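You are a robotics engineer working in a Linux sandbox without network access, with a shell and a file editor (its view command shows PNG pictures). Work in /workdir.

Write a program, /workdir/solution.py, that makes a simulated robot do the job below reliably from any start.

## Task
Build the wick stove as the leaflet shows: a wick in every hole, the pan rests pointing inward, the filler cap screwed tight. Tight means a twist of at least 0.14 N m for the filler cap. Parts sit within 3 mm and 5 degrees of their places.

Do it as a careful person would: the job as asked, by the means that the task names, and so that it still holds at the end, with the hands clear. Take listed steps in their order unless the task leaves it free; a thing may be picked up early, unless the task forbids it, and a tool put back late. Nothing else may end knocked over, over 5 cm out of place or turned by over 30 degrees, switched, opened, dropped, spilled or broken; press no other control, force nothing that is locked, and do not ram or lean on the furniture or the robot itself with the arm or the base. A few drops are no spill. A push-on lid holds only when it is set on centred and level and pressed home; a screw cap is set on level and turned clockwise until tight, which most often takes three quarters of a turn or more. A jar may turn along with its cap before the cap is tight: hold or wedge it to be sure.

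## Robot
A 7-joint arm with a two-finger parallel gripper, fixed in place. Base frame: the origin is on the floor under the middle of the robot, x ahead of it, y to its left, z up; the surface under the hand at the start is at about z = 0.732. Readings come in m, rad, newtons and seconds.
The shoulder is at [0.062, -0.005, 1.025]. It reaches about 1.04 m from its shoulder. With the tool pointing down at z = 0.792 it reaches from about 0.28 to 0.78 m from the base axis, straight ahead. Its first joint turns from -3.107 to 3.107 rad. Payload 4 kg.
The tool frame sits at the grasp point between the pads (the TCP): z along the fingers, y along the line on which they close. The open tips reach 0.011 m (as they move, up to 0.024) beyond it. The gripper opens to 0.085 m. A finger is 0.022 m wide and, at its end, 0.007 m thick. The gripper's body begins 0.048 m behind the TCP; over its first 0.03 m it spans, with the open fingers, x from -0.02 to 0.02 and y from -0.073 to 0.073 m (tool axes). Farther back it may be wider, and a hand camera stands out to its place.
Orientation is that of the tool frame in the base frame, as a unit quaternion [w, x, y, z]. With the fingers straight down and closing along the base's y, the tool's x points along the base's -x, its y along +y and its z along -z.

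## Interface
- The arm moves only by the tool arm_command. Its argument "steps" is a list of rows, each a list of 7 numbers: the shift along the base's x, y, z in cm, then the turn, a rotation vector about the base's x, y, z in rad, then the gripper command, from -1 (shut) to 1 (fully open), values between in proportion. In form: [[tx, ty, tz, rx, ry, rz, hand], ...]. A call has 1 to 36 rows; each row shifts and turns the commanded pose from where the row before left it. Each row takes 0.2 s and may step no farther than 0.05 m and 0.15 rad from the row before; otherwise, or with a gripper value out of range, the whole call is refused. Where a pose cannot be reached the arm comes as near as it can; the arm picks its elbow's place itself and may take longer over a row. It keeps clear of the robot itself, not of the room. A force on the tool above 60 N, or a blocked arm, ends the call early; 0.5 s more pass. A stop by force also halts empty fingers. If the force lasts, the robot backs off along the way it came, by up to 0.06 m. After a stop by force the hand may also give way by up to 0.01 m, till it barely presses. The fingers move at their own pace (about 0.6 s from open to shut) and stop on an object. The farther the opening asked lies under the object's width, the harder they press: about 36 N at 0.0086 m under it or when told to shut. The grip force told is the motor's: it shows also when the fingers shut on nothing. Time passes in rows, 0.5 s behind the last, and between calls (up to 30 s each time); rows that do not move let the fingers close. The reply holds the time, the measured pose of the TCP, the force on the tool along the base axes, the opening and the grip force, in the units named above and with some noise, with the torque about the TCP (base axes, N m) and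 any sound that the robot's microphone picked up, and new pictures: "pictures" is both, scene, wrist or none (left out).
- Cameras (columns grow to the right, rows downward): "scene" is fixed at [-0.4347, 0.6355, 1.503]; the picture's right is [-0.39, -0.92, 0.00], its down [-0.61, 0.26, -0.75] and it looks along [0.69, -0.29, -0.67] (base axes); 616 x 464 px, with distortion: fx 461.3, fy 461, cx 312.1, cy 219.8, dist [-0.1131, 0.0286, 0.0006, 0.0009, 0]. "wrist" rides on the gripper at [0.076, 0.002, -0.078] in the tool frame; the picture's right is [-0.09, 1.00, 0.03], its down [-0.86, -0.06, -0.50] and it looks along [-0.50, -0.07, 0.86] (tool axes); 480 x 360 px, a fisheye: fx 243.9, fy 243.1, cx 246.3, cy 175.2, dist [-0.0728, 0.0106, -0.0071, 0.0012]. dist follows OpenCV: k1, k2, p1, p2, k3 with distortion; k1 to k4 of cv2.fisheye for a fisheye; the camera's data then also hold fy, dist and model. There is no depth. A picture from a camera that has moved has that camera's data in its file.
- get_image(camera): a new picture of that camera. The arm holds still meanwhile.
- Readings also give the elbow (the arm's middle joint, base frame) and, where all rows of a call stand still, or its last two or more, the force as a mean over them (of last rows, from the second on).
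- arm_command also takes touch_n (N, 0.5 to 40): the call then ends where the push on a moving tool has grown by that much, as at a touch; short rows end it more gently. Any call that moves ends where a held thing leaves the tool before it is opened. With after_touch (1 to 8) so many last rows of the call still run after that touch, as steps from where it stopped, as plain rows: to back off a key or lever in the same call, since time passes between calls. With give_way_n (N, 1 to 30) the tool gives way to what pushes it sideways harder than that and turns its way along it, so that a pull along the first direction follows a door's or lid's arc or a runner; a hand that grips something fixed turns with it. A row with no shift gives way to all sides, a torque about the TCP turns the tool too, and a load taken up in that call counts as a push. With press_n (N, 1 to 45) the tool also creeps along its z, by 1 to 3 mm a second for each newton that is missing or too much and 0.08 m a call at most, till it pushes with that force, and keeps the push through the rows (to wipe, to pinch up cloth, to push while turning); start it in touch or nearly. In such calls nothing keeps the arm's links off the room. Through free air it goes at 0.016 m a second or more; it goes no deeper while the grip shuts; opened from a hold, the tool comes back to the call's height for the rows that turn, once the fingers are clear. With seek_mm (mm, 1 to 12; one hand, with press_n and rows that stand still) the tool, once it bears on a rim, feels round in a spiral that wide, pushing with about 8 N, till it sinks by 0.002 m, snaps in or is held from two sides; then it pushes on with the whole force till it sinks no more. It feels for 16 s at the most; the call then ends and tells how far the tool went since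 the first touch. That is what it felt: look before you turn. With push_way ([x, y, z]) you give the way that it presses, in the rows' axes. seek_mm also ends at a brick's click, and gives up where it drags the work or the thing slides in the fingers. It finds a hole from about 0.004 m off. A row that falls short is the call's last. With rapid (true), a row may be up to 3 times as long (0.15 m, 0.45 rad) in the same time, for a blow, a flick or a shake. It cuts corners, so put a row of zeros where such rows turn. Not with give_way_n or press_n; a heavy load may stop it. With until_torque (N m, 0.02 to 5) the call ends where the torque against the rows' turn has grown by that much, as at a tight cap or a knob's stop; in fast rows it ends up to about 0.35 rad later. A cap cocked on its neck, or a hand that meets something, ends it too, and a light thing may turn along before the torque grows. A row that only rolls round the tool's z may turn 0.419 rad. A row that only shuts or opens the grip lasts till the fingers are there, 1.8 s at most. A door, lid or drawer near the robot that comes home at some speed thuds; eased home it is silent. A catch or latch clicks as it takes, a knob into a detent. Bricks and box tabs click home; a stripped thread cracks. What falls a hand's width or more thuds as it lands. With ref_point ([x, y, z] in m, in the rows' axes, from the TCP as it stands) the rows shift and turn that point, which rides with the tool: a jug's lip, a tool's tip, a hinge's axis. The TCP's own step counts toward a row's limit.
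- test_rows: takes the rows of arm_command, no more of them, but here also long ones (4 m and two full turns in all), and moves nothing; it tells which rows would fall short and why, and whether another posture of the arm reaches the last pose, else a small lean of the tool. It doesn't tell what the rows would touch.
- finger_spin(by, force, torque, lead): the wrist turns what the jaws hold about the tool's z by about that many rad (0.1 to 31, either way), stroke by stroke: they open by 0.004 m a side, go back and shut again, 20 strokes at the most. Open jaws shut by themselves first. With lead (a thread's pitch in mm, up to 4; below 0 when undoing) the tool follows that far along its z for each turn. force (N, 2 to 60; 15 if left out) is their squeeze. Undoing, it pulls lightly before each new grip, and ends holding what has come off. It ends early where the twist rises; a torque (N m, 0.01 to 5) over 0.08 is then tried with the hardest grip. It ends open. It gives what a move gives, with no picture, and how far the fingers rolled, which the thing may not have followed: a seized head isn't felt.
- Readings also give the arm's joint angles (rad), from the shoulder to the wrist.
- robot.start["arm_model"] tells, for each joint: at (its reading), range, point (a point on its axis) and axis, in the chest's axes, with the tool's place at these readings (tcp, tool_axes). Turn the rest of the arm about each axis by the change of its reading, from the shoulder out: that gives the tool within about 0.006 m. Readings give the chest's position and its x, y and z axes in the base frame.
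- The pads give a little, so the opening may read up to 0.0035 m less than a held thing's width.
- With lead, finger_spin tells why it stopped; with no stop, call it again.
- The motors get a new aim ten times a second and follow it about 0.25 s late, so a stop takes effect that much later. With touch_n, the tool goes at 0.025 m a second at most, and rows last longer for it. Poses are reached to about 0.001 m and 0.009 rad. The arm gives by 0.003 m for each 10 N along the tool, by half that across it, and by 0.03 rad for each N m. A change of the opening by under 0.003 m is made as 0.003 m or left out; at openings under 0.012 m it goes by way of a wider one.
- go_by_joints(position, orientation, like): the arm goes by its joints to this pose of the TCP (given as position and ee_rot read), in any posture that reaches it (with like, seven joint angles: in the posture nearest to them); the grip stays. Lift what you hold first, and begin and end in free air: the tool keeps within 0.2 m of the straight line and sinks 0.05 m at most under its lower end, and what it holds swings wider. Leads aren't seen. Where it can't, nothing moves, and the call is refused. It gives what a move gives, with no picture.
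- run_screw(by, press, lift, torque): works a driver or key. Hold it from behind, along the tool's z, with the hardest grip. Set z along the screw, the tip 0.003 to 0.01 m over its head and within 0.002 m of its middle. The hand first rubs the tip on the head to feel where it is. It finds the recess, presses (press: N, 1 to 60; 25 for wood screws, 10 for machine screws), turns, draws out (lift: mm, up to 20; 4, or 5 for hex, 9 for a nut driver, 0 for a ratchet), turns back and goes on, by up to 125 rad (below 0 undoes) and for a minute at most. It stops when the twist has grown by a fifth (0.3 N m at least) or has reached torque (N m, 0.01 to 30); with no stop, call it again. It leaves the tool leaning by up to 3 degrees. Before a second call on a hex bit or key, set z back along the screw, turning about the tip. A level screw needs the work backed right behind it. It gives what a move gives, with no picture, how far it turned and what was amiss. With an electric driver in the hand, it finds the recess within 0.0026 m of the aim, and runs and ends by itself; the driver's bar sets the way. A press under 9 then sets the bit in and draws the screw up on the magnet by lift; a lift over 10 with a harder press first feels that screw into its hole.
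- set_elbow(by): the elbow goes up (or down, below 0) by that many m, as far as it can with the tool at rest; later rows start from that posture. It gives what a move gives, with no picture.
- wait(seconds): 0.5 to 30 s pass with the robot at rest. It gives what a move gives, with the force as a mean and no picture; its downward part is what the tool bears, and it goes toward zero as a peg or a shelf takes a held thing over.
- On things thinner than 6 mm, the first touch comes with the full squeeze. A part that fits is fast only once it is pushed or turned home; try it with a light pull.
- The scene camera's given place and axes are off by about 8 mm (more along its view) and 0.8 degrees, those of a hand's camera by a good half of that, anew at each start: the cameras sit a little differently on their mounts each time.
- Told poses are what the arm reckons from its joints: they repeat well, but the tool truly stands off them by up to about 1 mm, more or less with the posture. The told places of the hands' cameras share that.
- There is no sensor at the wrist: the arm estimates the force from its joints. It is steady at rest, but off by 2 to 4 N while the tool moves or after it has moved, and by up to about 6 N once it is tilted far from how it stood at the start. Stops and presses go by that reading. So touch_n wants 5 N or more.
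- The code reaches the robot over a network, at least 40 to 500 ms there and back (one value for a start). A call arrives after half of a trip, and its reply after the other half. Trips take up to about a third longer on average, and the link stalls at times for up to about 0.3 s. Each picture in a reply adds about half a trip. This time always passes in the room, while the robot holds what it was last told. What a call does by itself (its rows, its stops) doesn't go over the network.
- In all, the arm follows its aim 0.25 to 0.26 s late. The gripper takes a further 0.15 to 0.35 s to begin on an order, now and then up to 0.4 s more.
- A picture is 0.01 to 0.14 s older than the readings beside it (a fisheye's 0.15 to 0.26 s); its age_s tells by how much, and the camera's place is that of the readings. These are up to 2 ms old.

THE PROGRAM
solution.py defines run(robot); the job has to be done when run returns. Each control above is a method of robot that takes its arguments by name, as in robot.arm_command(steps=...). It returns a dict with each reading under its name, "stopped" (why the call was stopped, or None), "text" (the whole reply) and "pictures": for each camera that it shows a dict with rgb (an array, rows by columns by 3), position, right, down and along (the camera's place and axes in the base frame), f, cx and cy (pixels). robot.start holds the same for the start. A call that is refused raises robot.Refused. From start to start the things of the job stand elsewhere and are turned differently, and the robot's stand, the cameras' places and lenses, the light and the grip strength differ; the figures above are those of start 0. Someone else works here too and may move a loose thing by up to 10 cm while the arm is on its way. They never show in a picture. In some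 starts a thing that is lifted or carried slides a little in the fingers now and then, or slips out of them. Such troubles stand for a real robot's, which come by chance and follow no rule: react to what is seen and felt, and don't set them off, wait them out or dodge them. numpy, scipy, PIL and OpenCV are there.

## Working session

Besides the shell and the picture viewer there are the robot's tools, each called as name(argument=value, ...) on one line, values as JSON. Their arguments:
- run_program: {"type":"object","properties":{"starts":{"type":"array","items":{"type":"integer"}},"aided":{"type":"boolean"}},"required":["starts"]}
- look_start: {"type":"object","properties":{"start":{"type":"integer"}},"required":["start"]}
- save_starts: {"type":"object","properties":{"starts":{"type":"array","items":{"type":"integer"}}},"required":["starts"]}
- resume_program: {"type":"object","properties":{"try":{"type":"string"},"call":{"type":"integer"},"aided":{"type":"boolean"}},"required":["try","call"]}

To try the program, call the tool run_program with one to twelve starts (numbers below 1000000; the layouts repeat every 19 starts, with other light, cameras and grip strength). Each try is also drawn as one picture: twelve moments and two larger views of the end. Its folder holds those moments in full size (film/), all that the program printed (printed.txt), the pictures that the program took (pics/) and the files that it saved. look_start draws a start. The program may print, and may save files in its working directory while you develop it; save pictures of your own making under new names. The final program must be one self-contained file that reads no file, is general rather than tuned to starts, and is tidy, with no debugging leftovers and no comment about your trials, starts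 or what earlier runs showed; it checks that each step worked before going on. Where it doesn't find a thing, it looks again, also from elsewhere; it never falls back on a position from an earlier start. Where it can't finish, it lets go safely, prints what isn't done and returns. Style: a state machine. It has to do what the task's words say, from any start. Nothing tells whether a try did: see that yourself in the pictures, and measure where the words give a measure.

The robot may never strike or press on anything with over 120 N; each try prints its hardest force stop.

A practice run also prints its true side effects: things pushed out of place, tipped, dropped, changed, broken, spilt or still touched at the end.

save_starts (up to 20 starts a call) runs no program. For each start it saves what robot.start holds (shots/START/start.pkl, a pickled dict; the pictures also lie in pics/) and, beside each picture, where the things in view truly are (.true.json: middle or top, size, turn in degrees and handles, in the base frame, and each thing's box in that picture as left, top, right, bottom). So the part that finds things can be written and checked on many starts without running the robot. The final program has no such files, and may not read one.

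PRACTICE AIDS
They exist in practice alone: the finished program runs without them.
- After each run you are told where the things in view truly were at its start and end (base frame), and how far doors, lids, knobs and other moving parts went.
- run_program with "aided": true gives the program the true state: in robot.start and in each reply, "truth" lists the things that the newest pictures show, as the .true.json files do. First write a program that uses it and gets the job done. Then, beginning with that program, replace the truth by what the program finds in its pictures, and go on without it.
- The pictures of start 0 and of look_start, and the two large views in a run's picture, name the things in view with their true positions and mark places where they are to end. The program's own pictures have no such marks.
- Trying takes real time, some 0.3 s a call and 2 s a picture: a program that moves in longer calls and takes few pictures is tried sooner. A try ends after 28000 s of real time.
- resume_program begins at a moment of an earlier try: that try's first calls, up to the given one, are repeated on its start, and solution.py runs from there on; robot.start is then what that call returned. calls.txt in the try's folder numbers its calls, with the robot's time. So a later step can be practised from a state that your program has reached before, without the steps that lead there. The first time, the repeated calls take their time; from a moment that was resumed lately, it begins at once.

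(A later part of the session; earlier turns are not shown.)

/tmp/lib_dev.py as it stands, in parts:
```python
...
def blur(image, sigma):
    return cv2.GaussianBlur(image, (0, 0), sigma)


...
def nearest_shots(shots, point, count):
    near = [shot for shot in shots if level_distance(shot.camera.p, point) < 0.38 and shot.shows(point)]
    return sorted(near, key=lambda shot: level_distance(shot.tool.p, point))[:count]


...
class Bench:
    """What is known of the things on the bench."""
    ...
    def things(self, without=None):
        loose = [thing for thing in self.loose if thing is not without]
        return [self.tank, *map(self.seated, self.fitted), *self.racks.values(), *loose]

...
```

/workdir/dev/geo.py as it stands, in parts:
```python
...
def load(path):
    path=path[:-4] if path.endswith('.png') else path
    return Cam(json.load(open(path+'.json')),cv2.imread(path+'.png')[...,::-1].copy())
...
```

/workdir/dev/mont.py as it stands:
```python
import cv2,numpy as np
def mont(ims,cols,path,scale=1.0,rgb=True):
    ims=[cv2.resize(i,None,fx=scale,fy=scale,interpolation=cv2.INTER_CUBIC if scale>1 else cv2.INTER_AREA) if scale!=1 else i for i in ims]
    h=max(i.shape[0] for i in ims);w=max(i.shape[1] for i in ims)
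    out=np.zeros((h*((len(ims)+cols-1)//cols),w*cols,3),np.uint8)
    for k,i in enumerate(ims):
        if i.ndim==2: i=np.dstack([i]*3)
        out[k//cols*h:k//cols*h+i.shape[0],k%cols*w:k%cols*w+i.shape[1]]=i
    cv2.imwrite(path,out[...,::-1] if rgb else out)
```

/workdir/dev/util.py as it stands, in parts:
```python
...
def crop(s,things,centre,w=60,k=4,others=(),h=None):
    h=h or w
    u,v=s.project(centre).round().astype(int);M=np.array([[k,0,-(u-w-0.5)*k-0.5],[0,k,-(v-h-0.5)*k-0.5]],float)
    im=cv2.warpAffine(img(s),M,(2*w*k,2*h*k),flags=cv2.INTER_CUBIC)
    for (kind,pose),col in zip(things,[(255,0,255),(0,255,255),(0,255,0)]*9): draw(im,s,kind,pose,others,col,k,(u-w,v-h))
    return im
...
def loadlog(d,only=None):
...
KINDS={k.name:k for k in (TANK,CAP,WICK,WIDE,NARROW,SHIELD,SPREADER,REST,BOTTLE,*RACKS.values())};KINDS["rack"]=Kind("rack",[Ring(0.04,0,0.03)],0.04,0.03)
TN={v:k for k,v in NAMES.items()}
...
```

View /tmp/n.png

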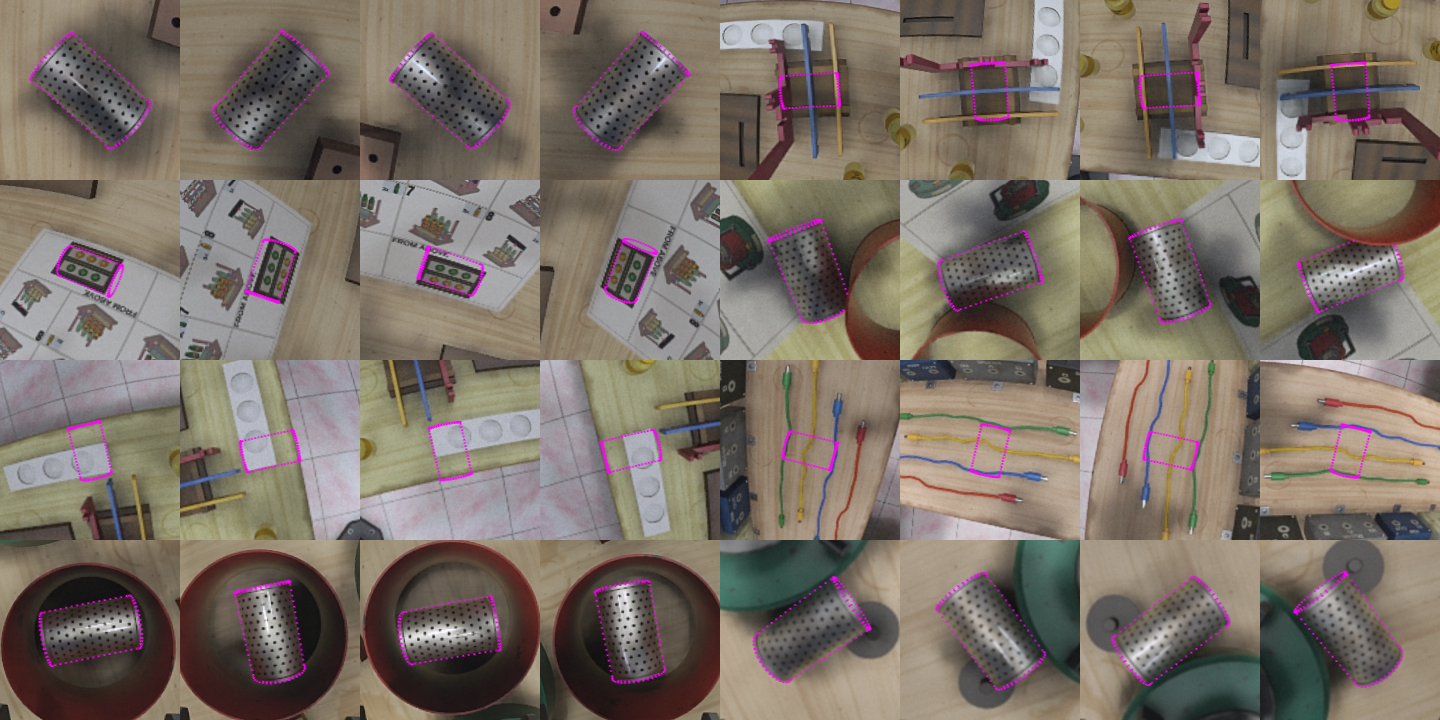

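```bash
cd /workdir/dev; cat > t74a.py <<'E'
# collect examine sets and surveys of dropped tubes/spreader with truth
from t13 import *
import re,os
os.makedirs('ex',exist_ok=True)
for d in sorted(glob.glob('../runs/029_*')+glob.glob('../runs/034_*')):
    N=[(m[1],m[2],int(m[3]),float(m[4]),l) for l in open(d+'/notes.txt') if (m:=re.match(r'(.*?): (examine|search) s(\d+) c\d+ (\S+)',l)) and m[1]!='filler cap']
    if not N: continue
    log=sum((pickle.load(open(f,'rb'))[1] for f in sorted(glob.glob(d+'/log*.pkl'))),[]);cnt=Counter()
    for nm,what,i,r,l in N:
        e=l.split('err')[-1].split() if ' err ' in l else None
        ok=not(e and max(abs(float(x)) for x in e[:3])>8)
        cnt[nm,what,ok]+=1
        if what=='examine' and (ok or r>0.24) and cnt[nm,what,ok]<=(3 if ok else 6): pickle.dump((nm,ok,r,log[i-3:i+1]),open(f"ex/e_{d[8:]}_{i}.pkl",'wb'))
        if what=='search' and cnt[nm,what,True]+cnt[nm,what,False]<=2: pickle.dump((nm,ok,r,log[i-11:i+1]),open(f"ex/s_{d[8:]}_{i}.pkl",'wb'))
E
OMP_NUM_THREADS=1 python3 t74a.py; ls ex | wc -l; du -sh ex; df -h . | tail -1; cat >> util.py <<'E'
def loadex(f):
    nm,ok,r,log=pickle.load(open(f,'rb'));pickle.dump((None,log),open(f'/tmp/_ex{__import__("os").getpid()}.pkl','wb'));S=loadlog('',only=f'/tmp/_ex{__import__("os").getpid()}.pkl')
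    s=S[-1];b=Bench(s.things[0].pose);b.loose=s.things[1:-1] if '/e_' in f else s.things[1:]
    T=[t for x in S for t in x.r['truth'] if t['name']==TN[KINDS[nm]]]
    return KINDS[nm],ok,r,S,b,(T[0] if T else None)
E
cat > t74.py <<'E'
from t13 import *
def dots(rgb):
    g=np.log(blur(rgb.mean(-1),0.5)+0.1)
    xx,xy,yy=(cv2.Sobel(g,-1,a,2-a)/4 for a in (2,1,0))
    pit=(xx+yy)/2-np.hypot((xx-yy)/2,xy)
    return pit
ims=[]
for f in ('s_034_start11_132','s_034_start4_129','s_034_start6_101','s_029_start1_113','e_034_start6_129','e_034_start13_168'):
    k,ok,r,S,b,T=loadex(f'ex/{f}.pkl');c=np.array(T['centre']) if f[0]=='s' else S[0].things[-1].middle
    col=[]
    for s in nearest_shots(S,c,2):
        col.append(crop(s,[],c,w=60,k=2));keep=s.rgb
        s.rgb=np.repeat(np.clip(dots(blur(s.rgb,0.7)/s.grey_level)*8000,0,255)[...,None],3,-1);col.append(crop(s,[],c,w=60,k=2));s.rgb=keep
    ims.append(np.vstack(col[:3]))
cv2.imwrite('/tmp/n.png',np.hstack(ims)[...,::-1])
E
OMP_NUM_THREADS=1 python3 t74.py
```

```text
104
201M	ex
/dev/vda        252G   10G   72G  13% /
```

View /tmp/n.png

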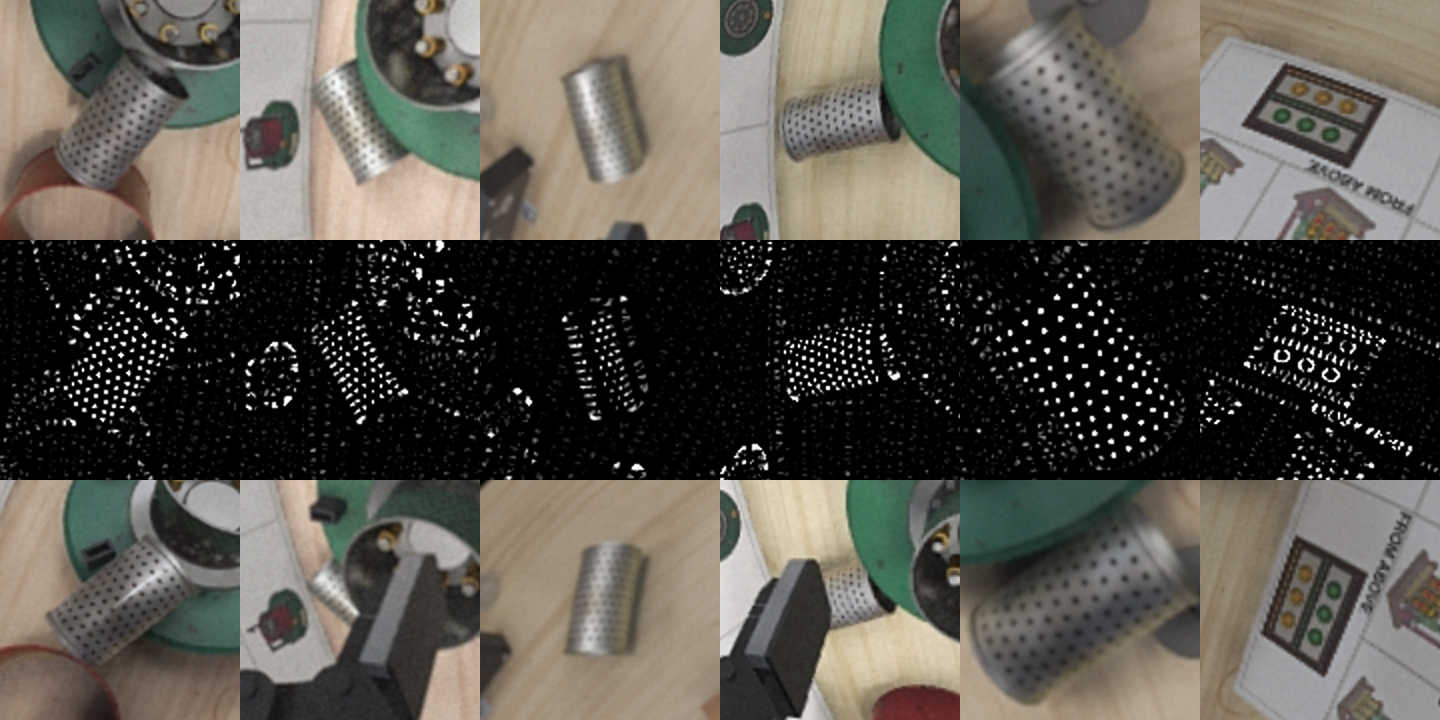

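```bash
cd /workdir; ls; wc -l src/*; cat build.sh
```

```text
build.sh
dev
pics
runs
shots
solution.py
src
start0
   159 src/a_head.py
   205 src/b_shot.py
   259 src/c_shape.py
   258 src/d_find.py
   152 src/e_arm.py
   341 src/f_plan.py
   662 src/g_job.py
    61 src/y_debug.py
  2097 total
#!/bin/bash
# ./build.sh [scenario]  -> dev build;  ./build.sh final -> tidy build
cd /workdir
python3 - "$1" <<'P'
import glob,sys,re
mode=sys.argv[1]
src='\n\n'.join(open(f).read().strip('\n')+'\n' for f in sorted(glob.glob('src/[a-g]_*.py')))
if mode=='final': src=re.sub(r'(?m)^ *note\(.*\n','',src)
else: src+=open('src/y_debug.py').read()+(open(f'dev/scen_{mode}.py').read() if mode else '')
open('solution.py','w').write(src)
P
python3 -m pyflakes solution.py 2>/dev/null; python3 -c "import solution"
```

```bash
cd /workdir; cat src/d_find.py
```

```text
# ---------------------------------------------------------------- finding things

# The least rating at which a thing counts as found, the plainest things first
LEAST_RATING = {SHIELD: 0.35, WIDE: 0.35, NARROW: 0.35, REST: 0.45, SPREADER: 0.41, BOTTLE: 0.30, CAP: 0.32, WICK: 0.24}
# The same for a part that went missing, when it is seen from close by
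SURE_RATING = {SHIELD: 0.35, WIDE: 0.35, NARROW: 0.35, REST: 0.54, SPREADER: 0.41, CAP: 0.38, WICK: 0.27}
# The same for a part in its seat
SEATED_RATING = {SHIELD: 0.3, WIDE: 0.35, NARROW: 0.35, REST: 0.28, SPREADER: 0.48, CAP: 0.3, WICK: 0.215}


def slim(image, width):
    """The image without its patches that are wider than so many pixels."""
    return cv2.morphologyEx(image, cv2.MORPH_TOPHAT, np.ones((width, width), np.uint8))


def dark_strip(rgb):
    return np.clip(slim(-np.log(rgb.max(-1) + 0.04), 31) / 0.3 - 0.4, 0, 1) * darkness(rgb)


def lone_strip(rgb):
    strip = dark_strip(rgb) * np.clip(6 - 4 * (rgb[..., 0] + 0.05) / (rgb[..., 2] + 0.05), 0, 1)
    return np.clip(2 * blur(strip, 1.0), 0, 1) * np.clip(2.3 - 3 * blur(strip, 10), 0, 1)


def brass_spot(rgb):
    return np.clip(slim(np.log((rgb[..., 0] + 0.03) / (rgb[..., 2] + 0.03)), 17) / 0.25, 0, 1) * brassiness(rgb)


def whiteness(rgb):
    white = np.clip((rgb.min(-1) - 0.35) / 0.25, 0, 1) * np.clip((rgb.min(-1) / (rgb.max(-1) + 0.02) - 0.72) / 0.2, 0, 1)
    return np.clip(0.7 * white + 0.6 * slim(white, 13), 0, 1)


# What gives a part away in any attitude: pairs of a test on the picture and spots inside the part that should pass it
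MARKS = {WICK: [(brass_spot, UP * np.linspace(0.032, 0.047, 4)[:, None]),
                (whiteness, UP * np.array([0.003, 0.009, 0.016, 0.023, 0.055])[:, None])],
         CAP: [(brassiness, circle(0.012, 0.008))],
         REST: [(lone_strip, np.vstack([UP * np.linspace(0.004, 0.027, 3)[:, None], REST_SPOTS]))]}


class Vote(Match):
    """Rates poses of a part, far from the first guess too, by how well its marks lie on those in the pictures."""

    def __init__(self, kind, pose, shots, floor):
        self.kind, self.pose, self.shots, self.floor = kind, pose, shots, floor

    def rate(self, move):
        total = np.ones((len(self.shots), 1))
        for test, spots in MARKS[self.kind]:
            points = move(self.pose.apply(spots))
            above = points[..., 2] > self.floor
            total = total * [(sample(shot.map(test), shot.project(points)) * above).mean(-1) for shot in self.shots]
        return total.sum(0) / (len(total) + 0.3)


class Fall(Match):
    """A match for a part that has fallen: it should neither float above nor sink into the bench and its things."""

    def __init__(self, kind, pose, shots, bench):
        super().__init__(kind, pose, shots, bench.things())
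        points = np.maximum(kind.points, [-1, -1, self.bottom + 0.001])
        self.bench, self.points = bench, pose.apply(points[::1 + len(points) // 80])

    def rate(self, move):
        room = self.bench.room(move(self.points)).min(-1)
        return super().rate(move) - 15 * np.clip(np.abs(room) - 0.0005, 0, 0.02) - 50 * np.clip(-room - 0.002, 0, 0.01)


def tint_of(kind, pose, shots):
    """A factor on a thing's rating, from 0.6 to 1: how well its colours agree with its kind."""
    def agreement(test, spots):
        values = [test(rgb / shot.grey_level)[seen] for shot in shots for rgb, seen in [shot.colours(pose.apply(spots))]]
        return np.concatenate(values + [[0.5]]).mean()
    return 0.6 + 0.4 * min((agreement(*tint) for tint in kind.tints), default=1.0)


def peaks(score, count, apart):
    """The indices of the highest values that lie at least so many cells apart."""
    score, found = score.astype(np.float32), []
    for _ in range(count):
        found.append(np.unravel_index(score.argmax(), score.shape))
        cv2.circle(score, (int(found[-1][1]), int(found[-1][0])), int(apart), -9.0, -1)
    return found


def best_of(rated, count=None):
    return sorted(rated, key=lambda pair: -pair[0])[:count]


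def lying_poses(kind, yaws, tilt=np.pi / 2):
    """The ways in which a part may lie over the origin, with its lower end pointing toward each of the yaws."""
    rolls = (0, np.pi / 2, -np.pi / 2) if kind is REST else (0,)
    axes = [turn(UP * yaw) @ turn([0, -tilt, 0]) @ turn(UP * roll) for roll in rolls for yaw in yaws]
    return [Pose(-UP * (kind.points @ R[2]).min() - R[:, 2] * kind.height / 2, R) for R in axes]


def squared(thing):
    """The same thing, described in the plainest way: a tube with its top up, a round part with its y axis level."""
    axis = thing.pose.R[:, 2] * (-1 if thing.kind in TUBES and thing.pose.tilt > np.pi / 2 else 1)
    R = thing.pose.R if thing.kind is REST else turn(UP * bearing(axis)) @ turn([0, np.arccos(np.clip(axis[2], -1, 1)), 0])
    return Thing(thing.kind, Pose(thing.middle - axis * thing.kind.height / 2, R))


def nearest_shots(shots, point, count):
    near = [shot for shot in shots if level_distance(shot.camera.p, point) < 0.38 and shot.shows(point)]
    return sorted(near, key=lambda shot: level_distance(shot.tool.p, point))[:count]


def scan(kind, poses, shots, centre, half, count):
    """Slides each of the poses over the level through centre, tile by tile, and keeps the best fits."""
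    step = 0.002 if len(poses) == 1 else 0.003
    shifts, guesses = level_grid(np.zeros(3), 0.04, step), []
    for tile in level_grid(centre, half, 0.08).reshape(-1, 3):
        near = nearest_shots(shots, tile, 3 if len(poses) == 1 else 2)
        for pose in poses if near else []:
            match = Match(kind, pose.shifted(tile), near, most=40)
            scores = match.rate(mover(shifts)).reshape(shifts.shape[:2]) * match.trust
            guesses += [(scores[i], match.pose.shifted(shifts[i])) for i in peaks(scores, 1 + 6 // len(poses), 0.01 / step)]
    return [pose for _, pose in best_of(guesses, count)]


def rest_guesses(shots, centre, half, count):
    """Poses at which a pan rest may stand: a thin, dark post with a dark arm at its top."""
    def votes(points):
        total = seen = 0
        for shot in shots:
            uv = shot.project(points)
            weight = sample(shot.clear, uv) * (level_distance(points, shot.camera.p) < 0.35)
            misses = ((1 - sample(shot.map(dark_strip), uv)) * weight).mean(-1)
            total, seen = total + weight.mean(-1) - 2 * misses, seen + weight.mean(-1)
        return total / (seen + 1)

    step = 0.003
    grid = level_grid(centre, half, step)
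    posts = votes(grid[..., None, :] + UP * np.linspace(0.04, 0.135, 5)[:, None])
    leaning = np.array([turn(UP * yaw) @ turn([0, 1.5 * DEG, 0]) for yaw in np.arange(0, 360, 5) * DEG])
    guesses = []
    for index in peaks(posts, count, 0.02 / step):
        feet = level_grid(grid[index], 0.008, 0.002).reshape(-1, 1, 1, 3)
        score = votes(feet + REST_SPOTS @ leaning.transpose(0, 2, 1))
        guesses += [Pose(feet[score[:, j].argmax(), 0, 0], leaning[j]) for _, j in peaks(score.max(0)[None], 3, 4)]
    return guesses


def marked_places(kind, shots, bench, count):
    """Places, close above the bench or the things on it, where two pictures agree on a part's first mark."""
    step, test, rated, places = 0.004, MARKS[kind][0][0], [], []
    for height in np.arange(0.002, 0.21, step):
        points = level_grid(bench.tank.pose.p + UP * height, 0.6, step).reshape(-1, 3)
        votes = np.sort([sample(shot.map(test), shot.project(points)) * (level_distance(points, shot.camera.p) < 0.42)
                         for shot in shots], 0)
        points, votes = points[votes[-2] > 0.3], [0.1, 0.1, 0.4, 0.4] @ votes[-4:, votes[-2] > 0.3]
        room = bench.room(points)
        rated.append(np.c_[room - votes, points][(room > 0) & (room < 0.6 * kind.size + 0.005)])
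    rated = np.vstack(rated)
    points = rated[np.argsort(rated[:, 0]), 1:]
    while len(points) and len(places) < count:
        places.append(points[0])
        points = points[np.linalg.norm(points - points[0], axis=1) > 0.007 + 0.15 * kind.size]
    return places


def marked_guesses(kind, shots, bench):
    """Poses, in any attitude and at any height, at which a part's marks lie on those in the pictures."""
    spots = np.vstack([spots for _, spots in MARKS[kind]])
    anchor = UP * MARKS[kind][0][1][:, 2].mean()
    spins, votes = Rotation.random(8000 if kind is REST else 1000, 0).as_matrix(), []
    swung = (spots - anchor) @ spins.transpose(0, 2, 1)
    for place in marked_places(kind, shots, bench, 500):
        near = [shot for shot in nearest_shots(shots, place, 5) if in_sight(place[None], shot.camera.p, bench.things())[0]]
        if not near:
            continue
        scores = Vote(kind, Pose(place - anchor), near, bench.level - 0.005).rate(mover(0, spins, place))
        for _ in range(4):
            i = scores.argmax()
            votes.append((scores[i], Vote(kind, Pose(place - spins[i] @ anchor, spins[i]), near, bench.level)))
            scores[np.linalg.norm(swung - swung[i], axis=-1).max(1) < 0.02] = 0
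    fits = [vote.best(freedom(0.003, 0.004, 0.1, 0.1), vote.pose.apply(anchor), rounds=6) for _, vote in best_of(votes, 400)]
    guesses = []
    for pose, _ in sorted(fits, key=lambda fit: -fit[1]):
        if all(np.abs(pose.apply(spots) - other.apply(spots)).max() > 0.15 * kind.size for other in guesses):
            guesses.append(pose)
    return guesses[:60]


def refine(kind, guesses, shots, matcher, stages):
    """Fits each guess to the edges in the pictures: (rating, thing), the best first, each thing once."""
    found = []
    for pose in guesses:
        for free in stages:
            middle = Thing(kind, pose).middle
            near = nearest_shots(shots, middle, 5)
            match = matcher(pose, near)
            pose, score = match.best(free, middle, rounds=4 + len(free), count=16 * len(free) + 32)
        found.append((score * match.trust * tint_of(kind, pose, near), Thing(kind, pose)))
    kept = []
    for rating, thing in best_of(found):
        if all(level_distance(thing.middle, other.middle) > min(2 * kind.radius, 0.03) for _, other in kept):
            kept.append((rating, thing))
    return kept


def find(kind, shots, centre, half, count, others=()):
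    """Things of this kind that stand on the level through centre and within half of it."""
    if kind is REST:
        guesses, free = rest_guesses(shots, centre + UP * kind.foot, half, 24), freedom(0.0015, 0, 0.01, 0.05)
    else:
        guesses, free = scan(kind, [Pose(UP * kind.foot)], shots, centre, half, 20 + 5 * count), freedom(0.0015)
    return refine(kind, guesses, shots, lambda pose, near: Match(kind, pose, near, others), [free])


def fit_seated(step, shots, bench):
    """The part as it sits in this step's seat; None where the pictures do not show it well seated."""
    kind, seated = step.kind, bench.seated(step)
    free = freedom(0.0004, 0.0005, 0.025, 0.025) if kind is REST else freedom(0.001, 0.002, 0.015)
    pivot = seated.pose.apply(UP * step.entry / 2) if kind is REST else None
    pose, score = Match(kind, seated.pose, shots, bench.things()).best(free, pivot, rounds=12, count=240)
    part, rating = Thing(kind, pose), score * tint_of(kind, pose, shots)
    note("inspect", pose, score, rating / (score + 1e-9), *(1000 * (part.middle - seated.middle)), pose.tilt / DEG, kind=kind)
    sits = np.linalg.norm(part.middle - seated.middle) < 0.0045 and pose.tilt < 4 * DEG
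    return part if sits and rating > SEATED_RATING[kind] else None


def fit_fallen(kind, guesses, shots, bench):
    stages = [freedom(0.002, 0.003, 0.08, 0.06), freedom(0.001, 0.0015, 0.03, 0.02)]
    return refine(kind, guesses, shots, lambda pose, near: Fall(kind, pose, near, bench), stages)


def fit_closely(suspect, shots, bench):
    """The rating and the part, from close pictures of a place where it may be."""
    kind = suspect.kind

    def evidence(pose):
        match = Match(kind, pose, shots, bench.things())
        return (match.best(freedom(0.0005, 0.0005))[1] - 0.25) * match.weight

    guesses = [pose @ Pose(UP * slide) for pose in (suspect.pose, suspect.pose @ kind.flip) for slide in (0, -0.005, 0.005)]
    if kind in DISCS:
        guesses += [Pose(suspect.middle - R[:, 2] * kind.height / 2, R) for R in Rotation.random(80, 0).as_matrix()]
    rating, thing = fit_fallen(kind, guesses, shots, bench)[0]
    if kind is CAP:          # only the rim of its mouth tells its two ends apart
        thing.pose = max(thing.pose, thing.pose @ kind.flip, key=evidence)
    return rating, thing


def fallen_guesses(kind, shots, bench):
    """Poses at which a part may lie, lean or sit on the bench or on what stands there."""
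    if kind in MARKS:
        return marked_guesses(kind, shots, bench)
    guesses = scan(kind, [Pose(UP * z) for z in np.arange(0.05, 0.17, 0.008)], shots, bench.tank.pose.p, 0.08, 30)
    for rack in bench.racks.values():
        guesses += scan(kind, [Pose(UP * rack.kind.height)], shots, rack.pose.p, 0.08, 8)
    if kind in TUBES:
        guesses += scan(kind, lying_poses(kind, np.arange(0, 180, 9) * DEG), shots, bench.tank.pose.p, 0.6, 40)
    else:
        overturned = lying_poses(kind, [0], np.pi) + lying_poses(kind, np.arange(0, 360, 20) * DEG, 150 * DEG)
        guesses += [guess @ kind.flip for guess in guesses] + scan(kind, overturned, shots, bench.tank.pose.p, 0.6, 40)
    return guesses
```

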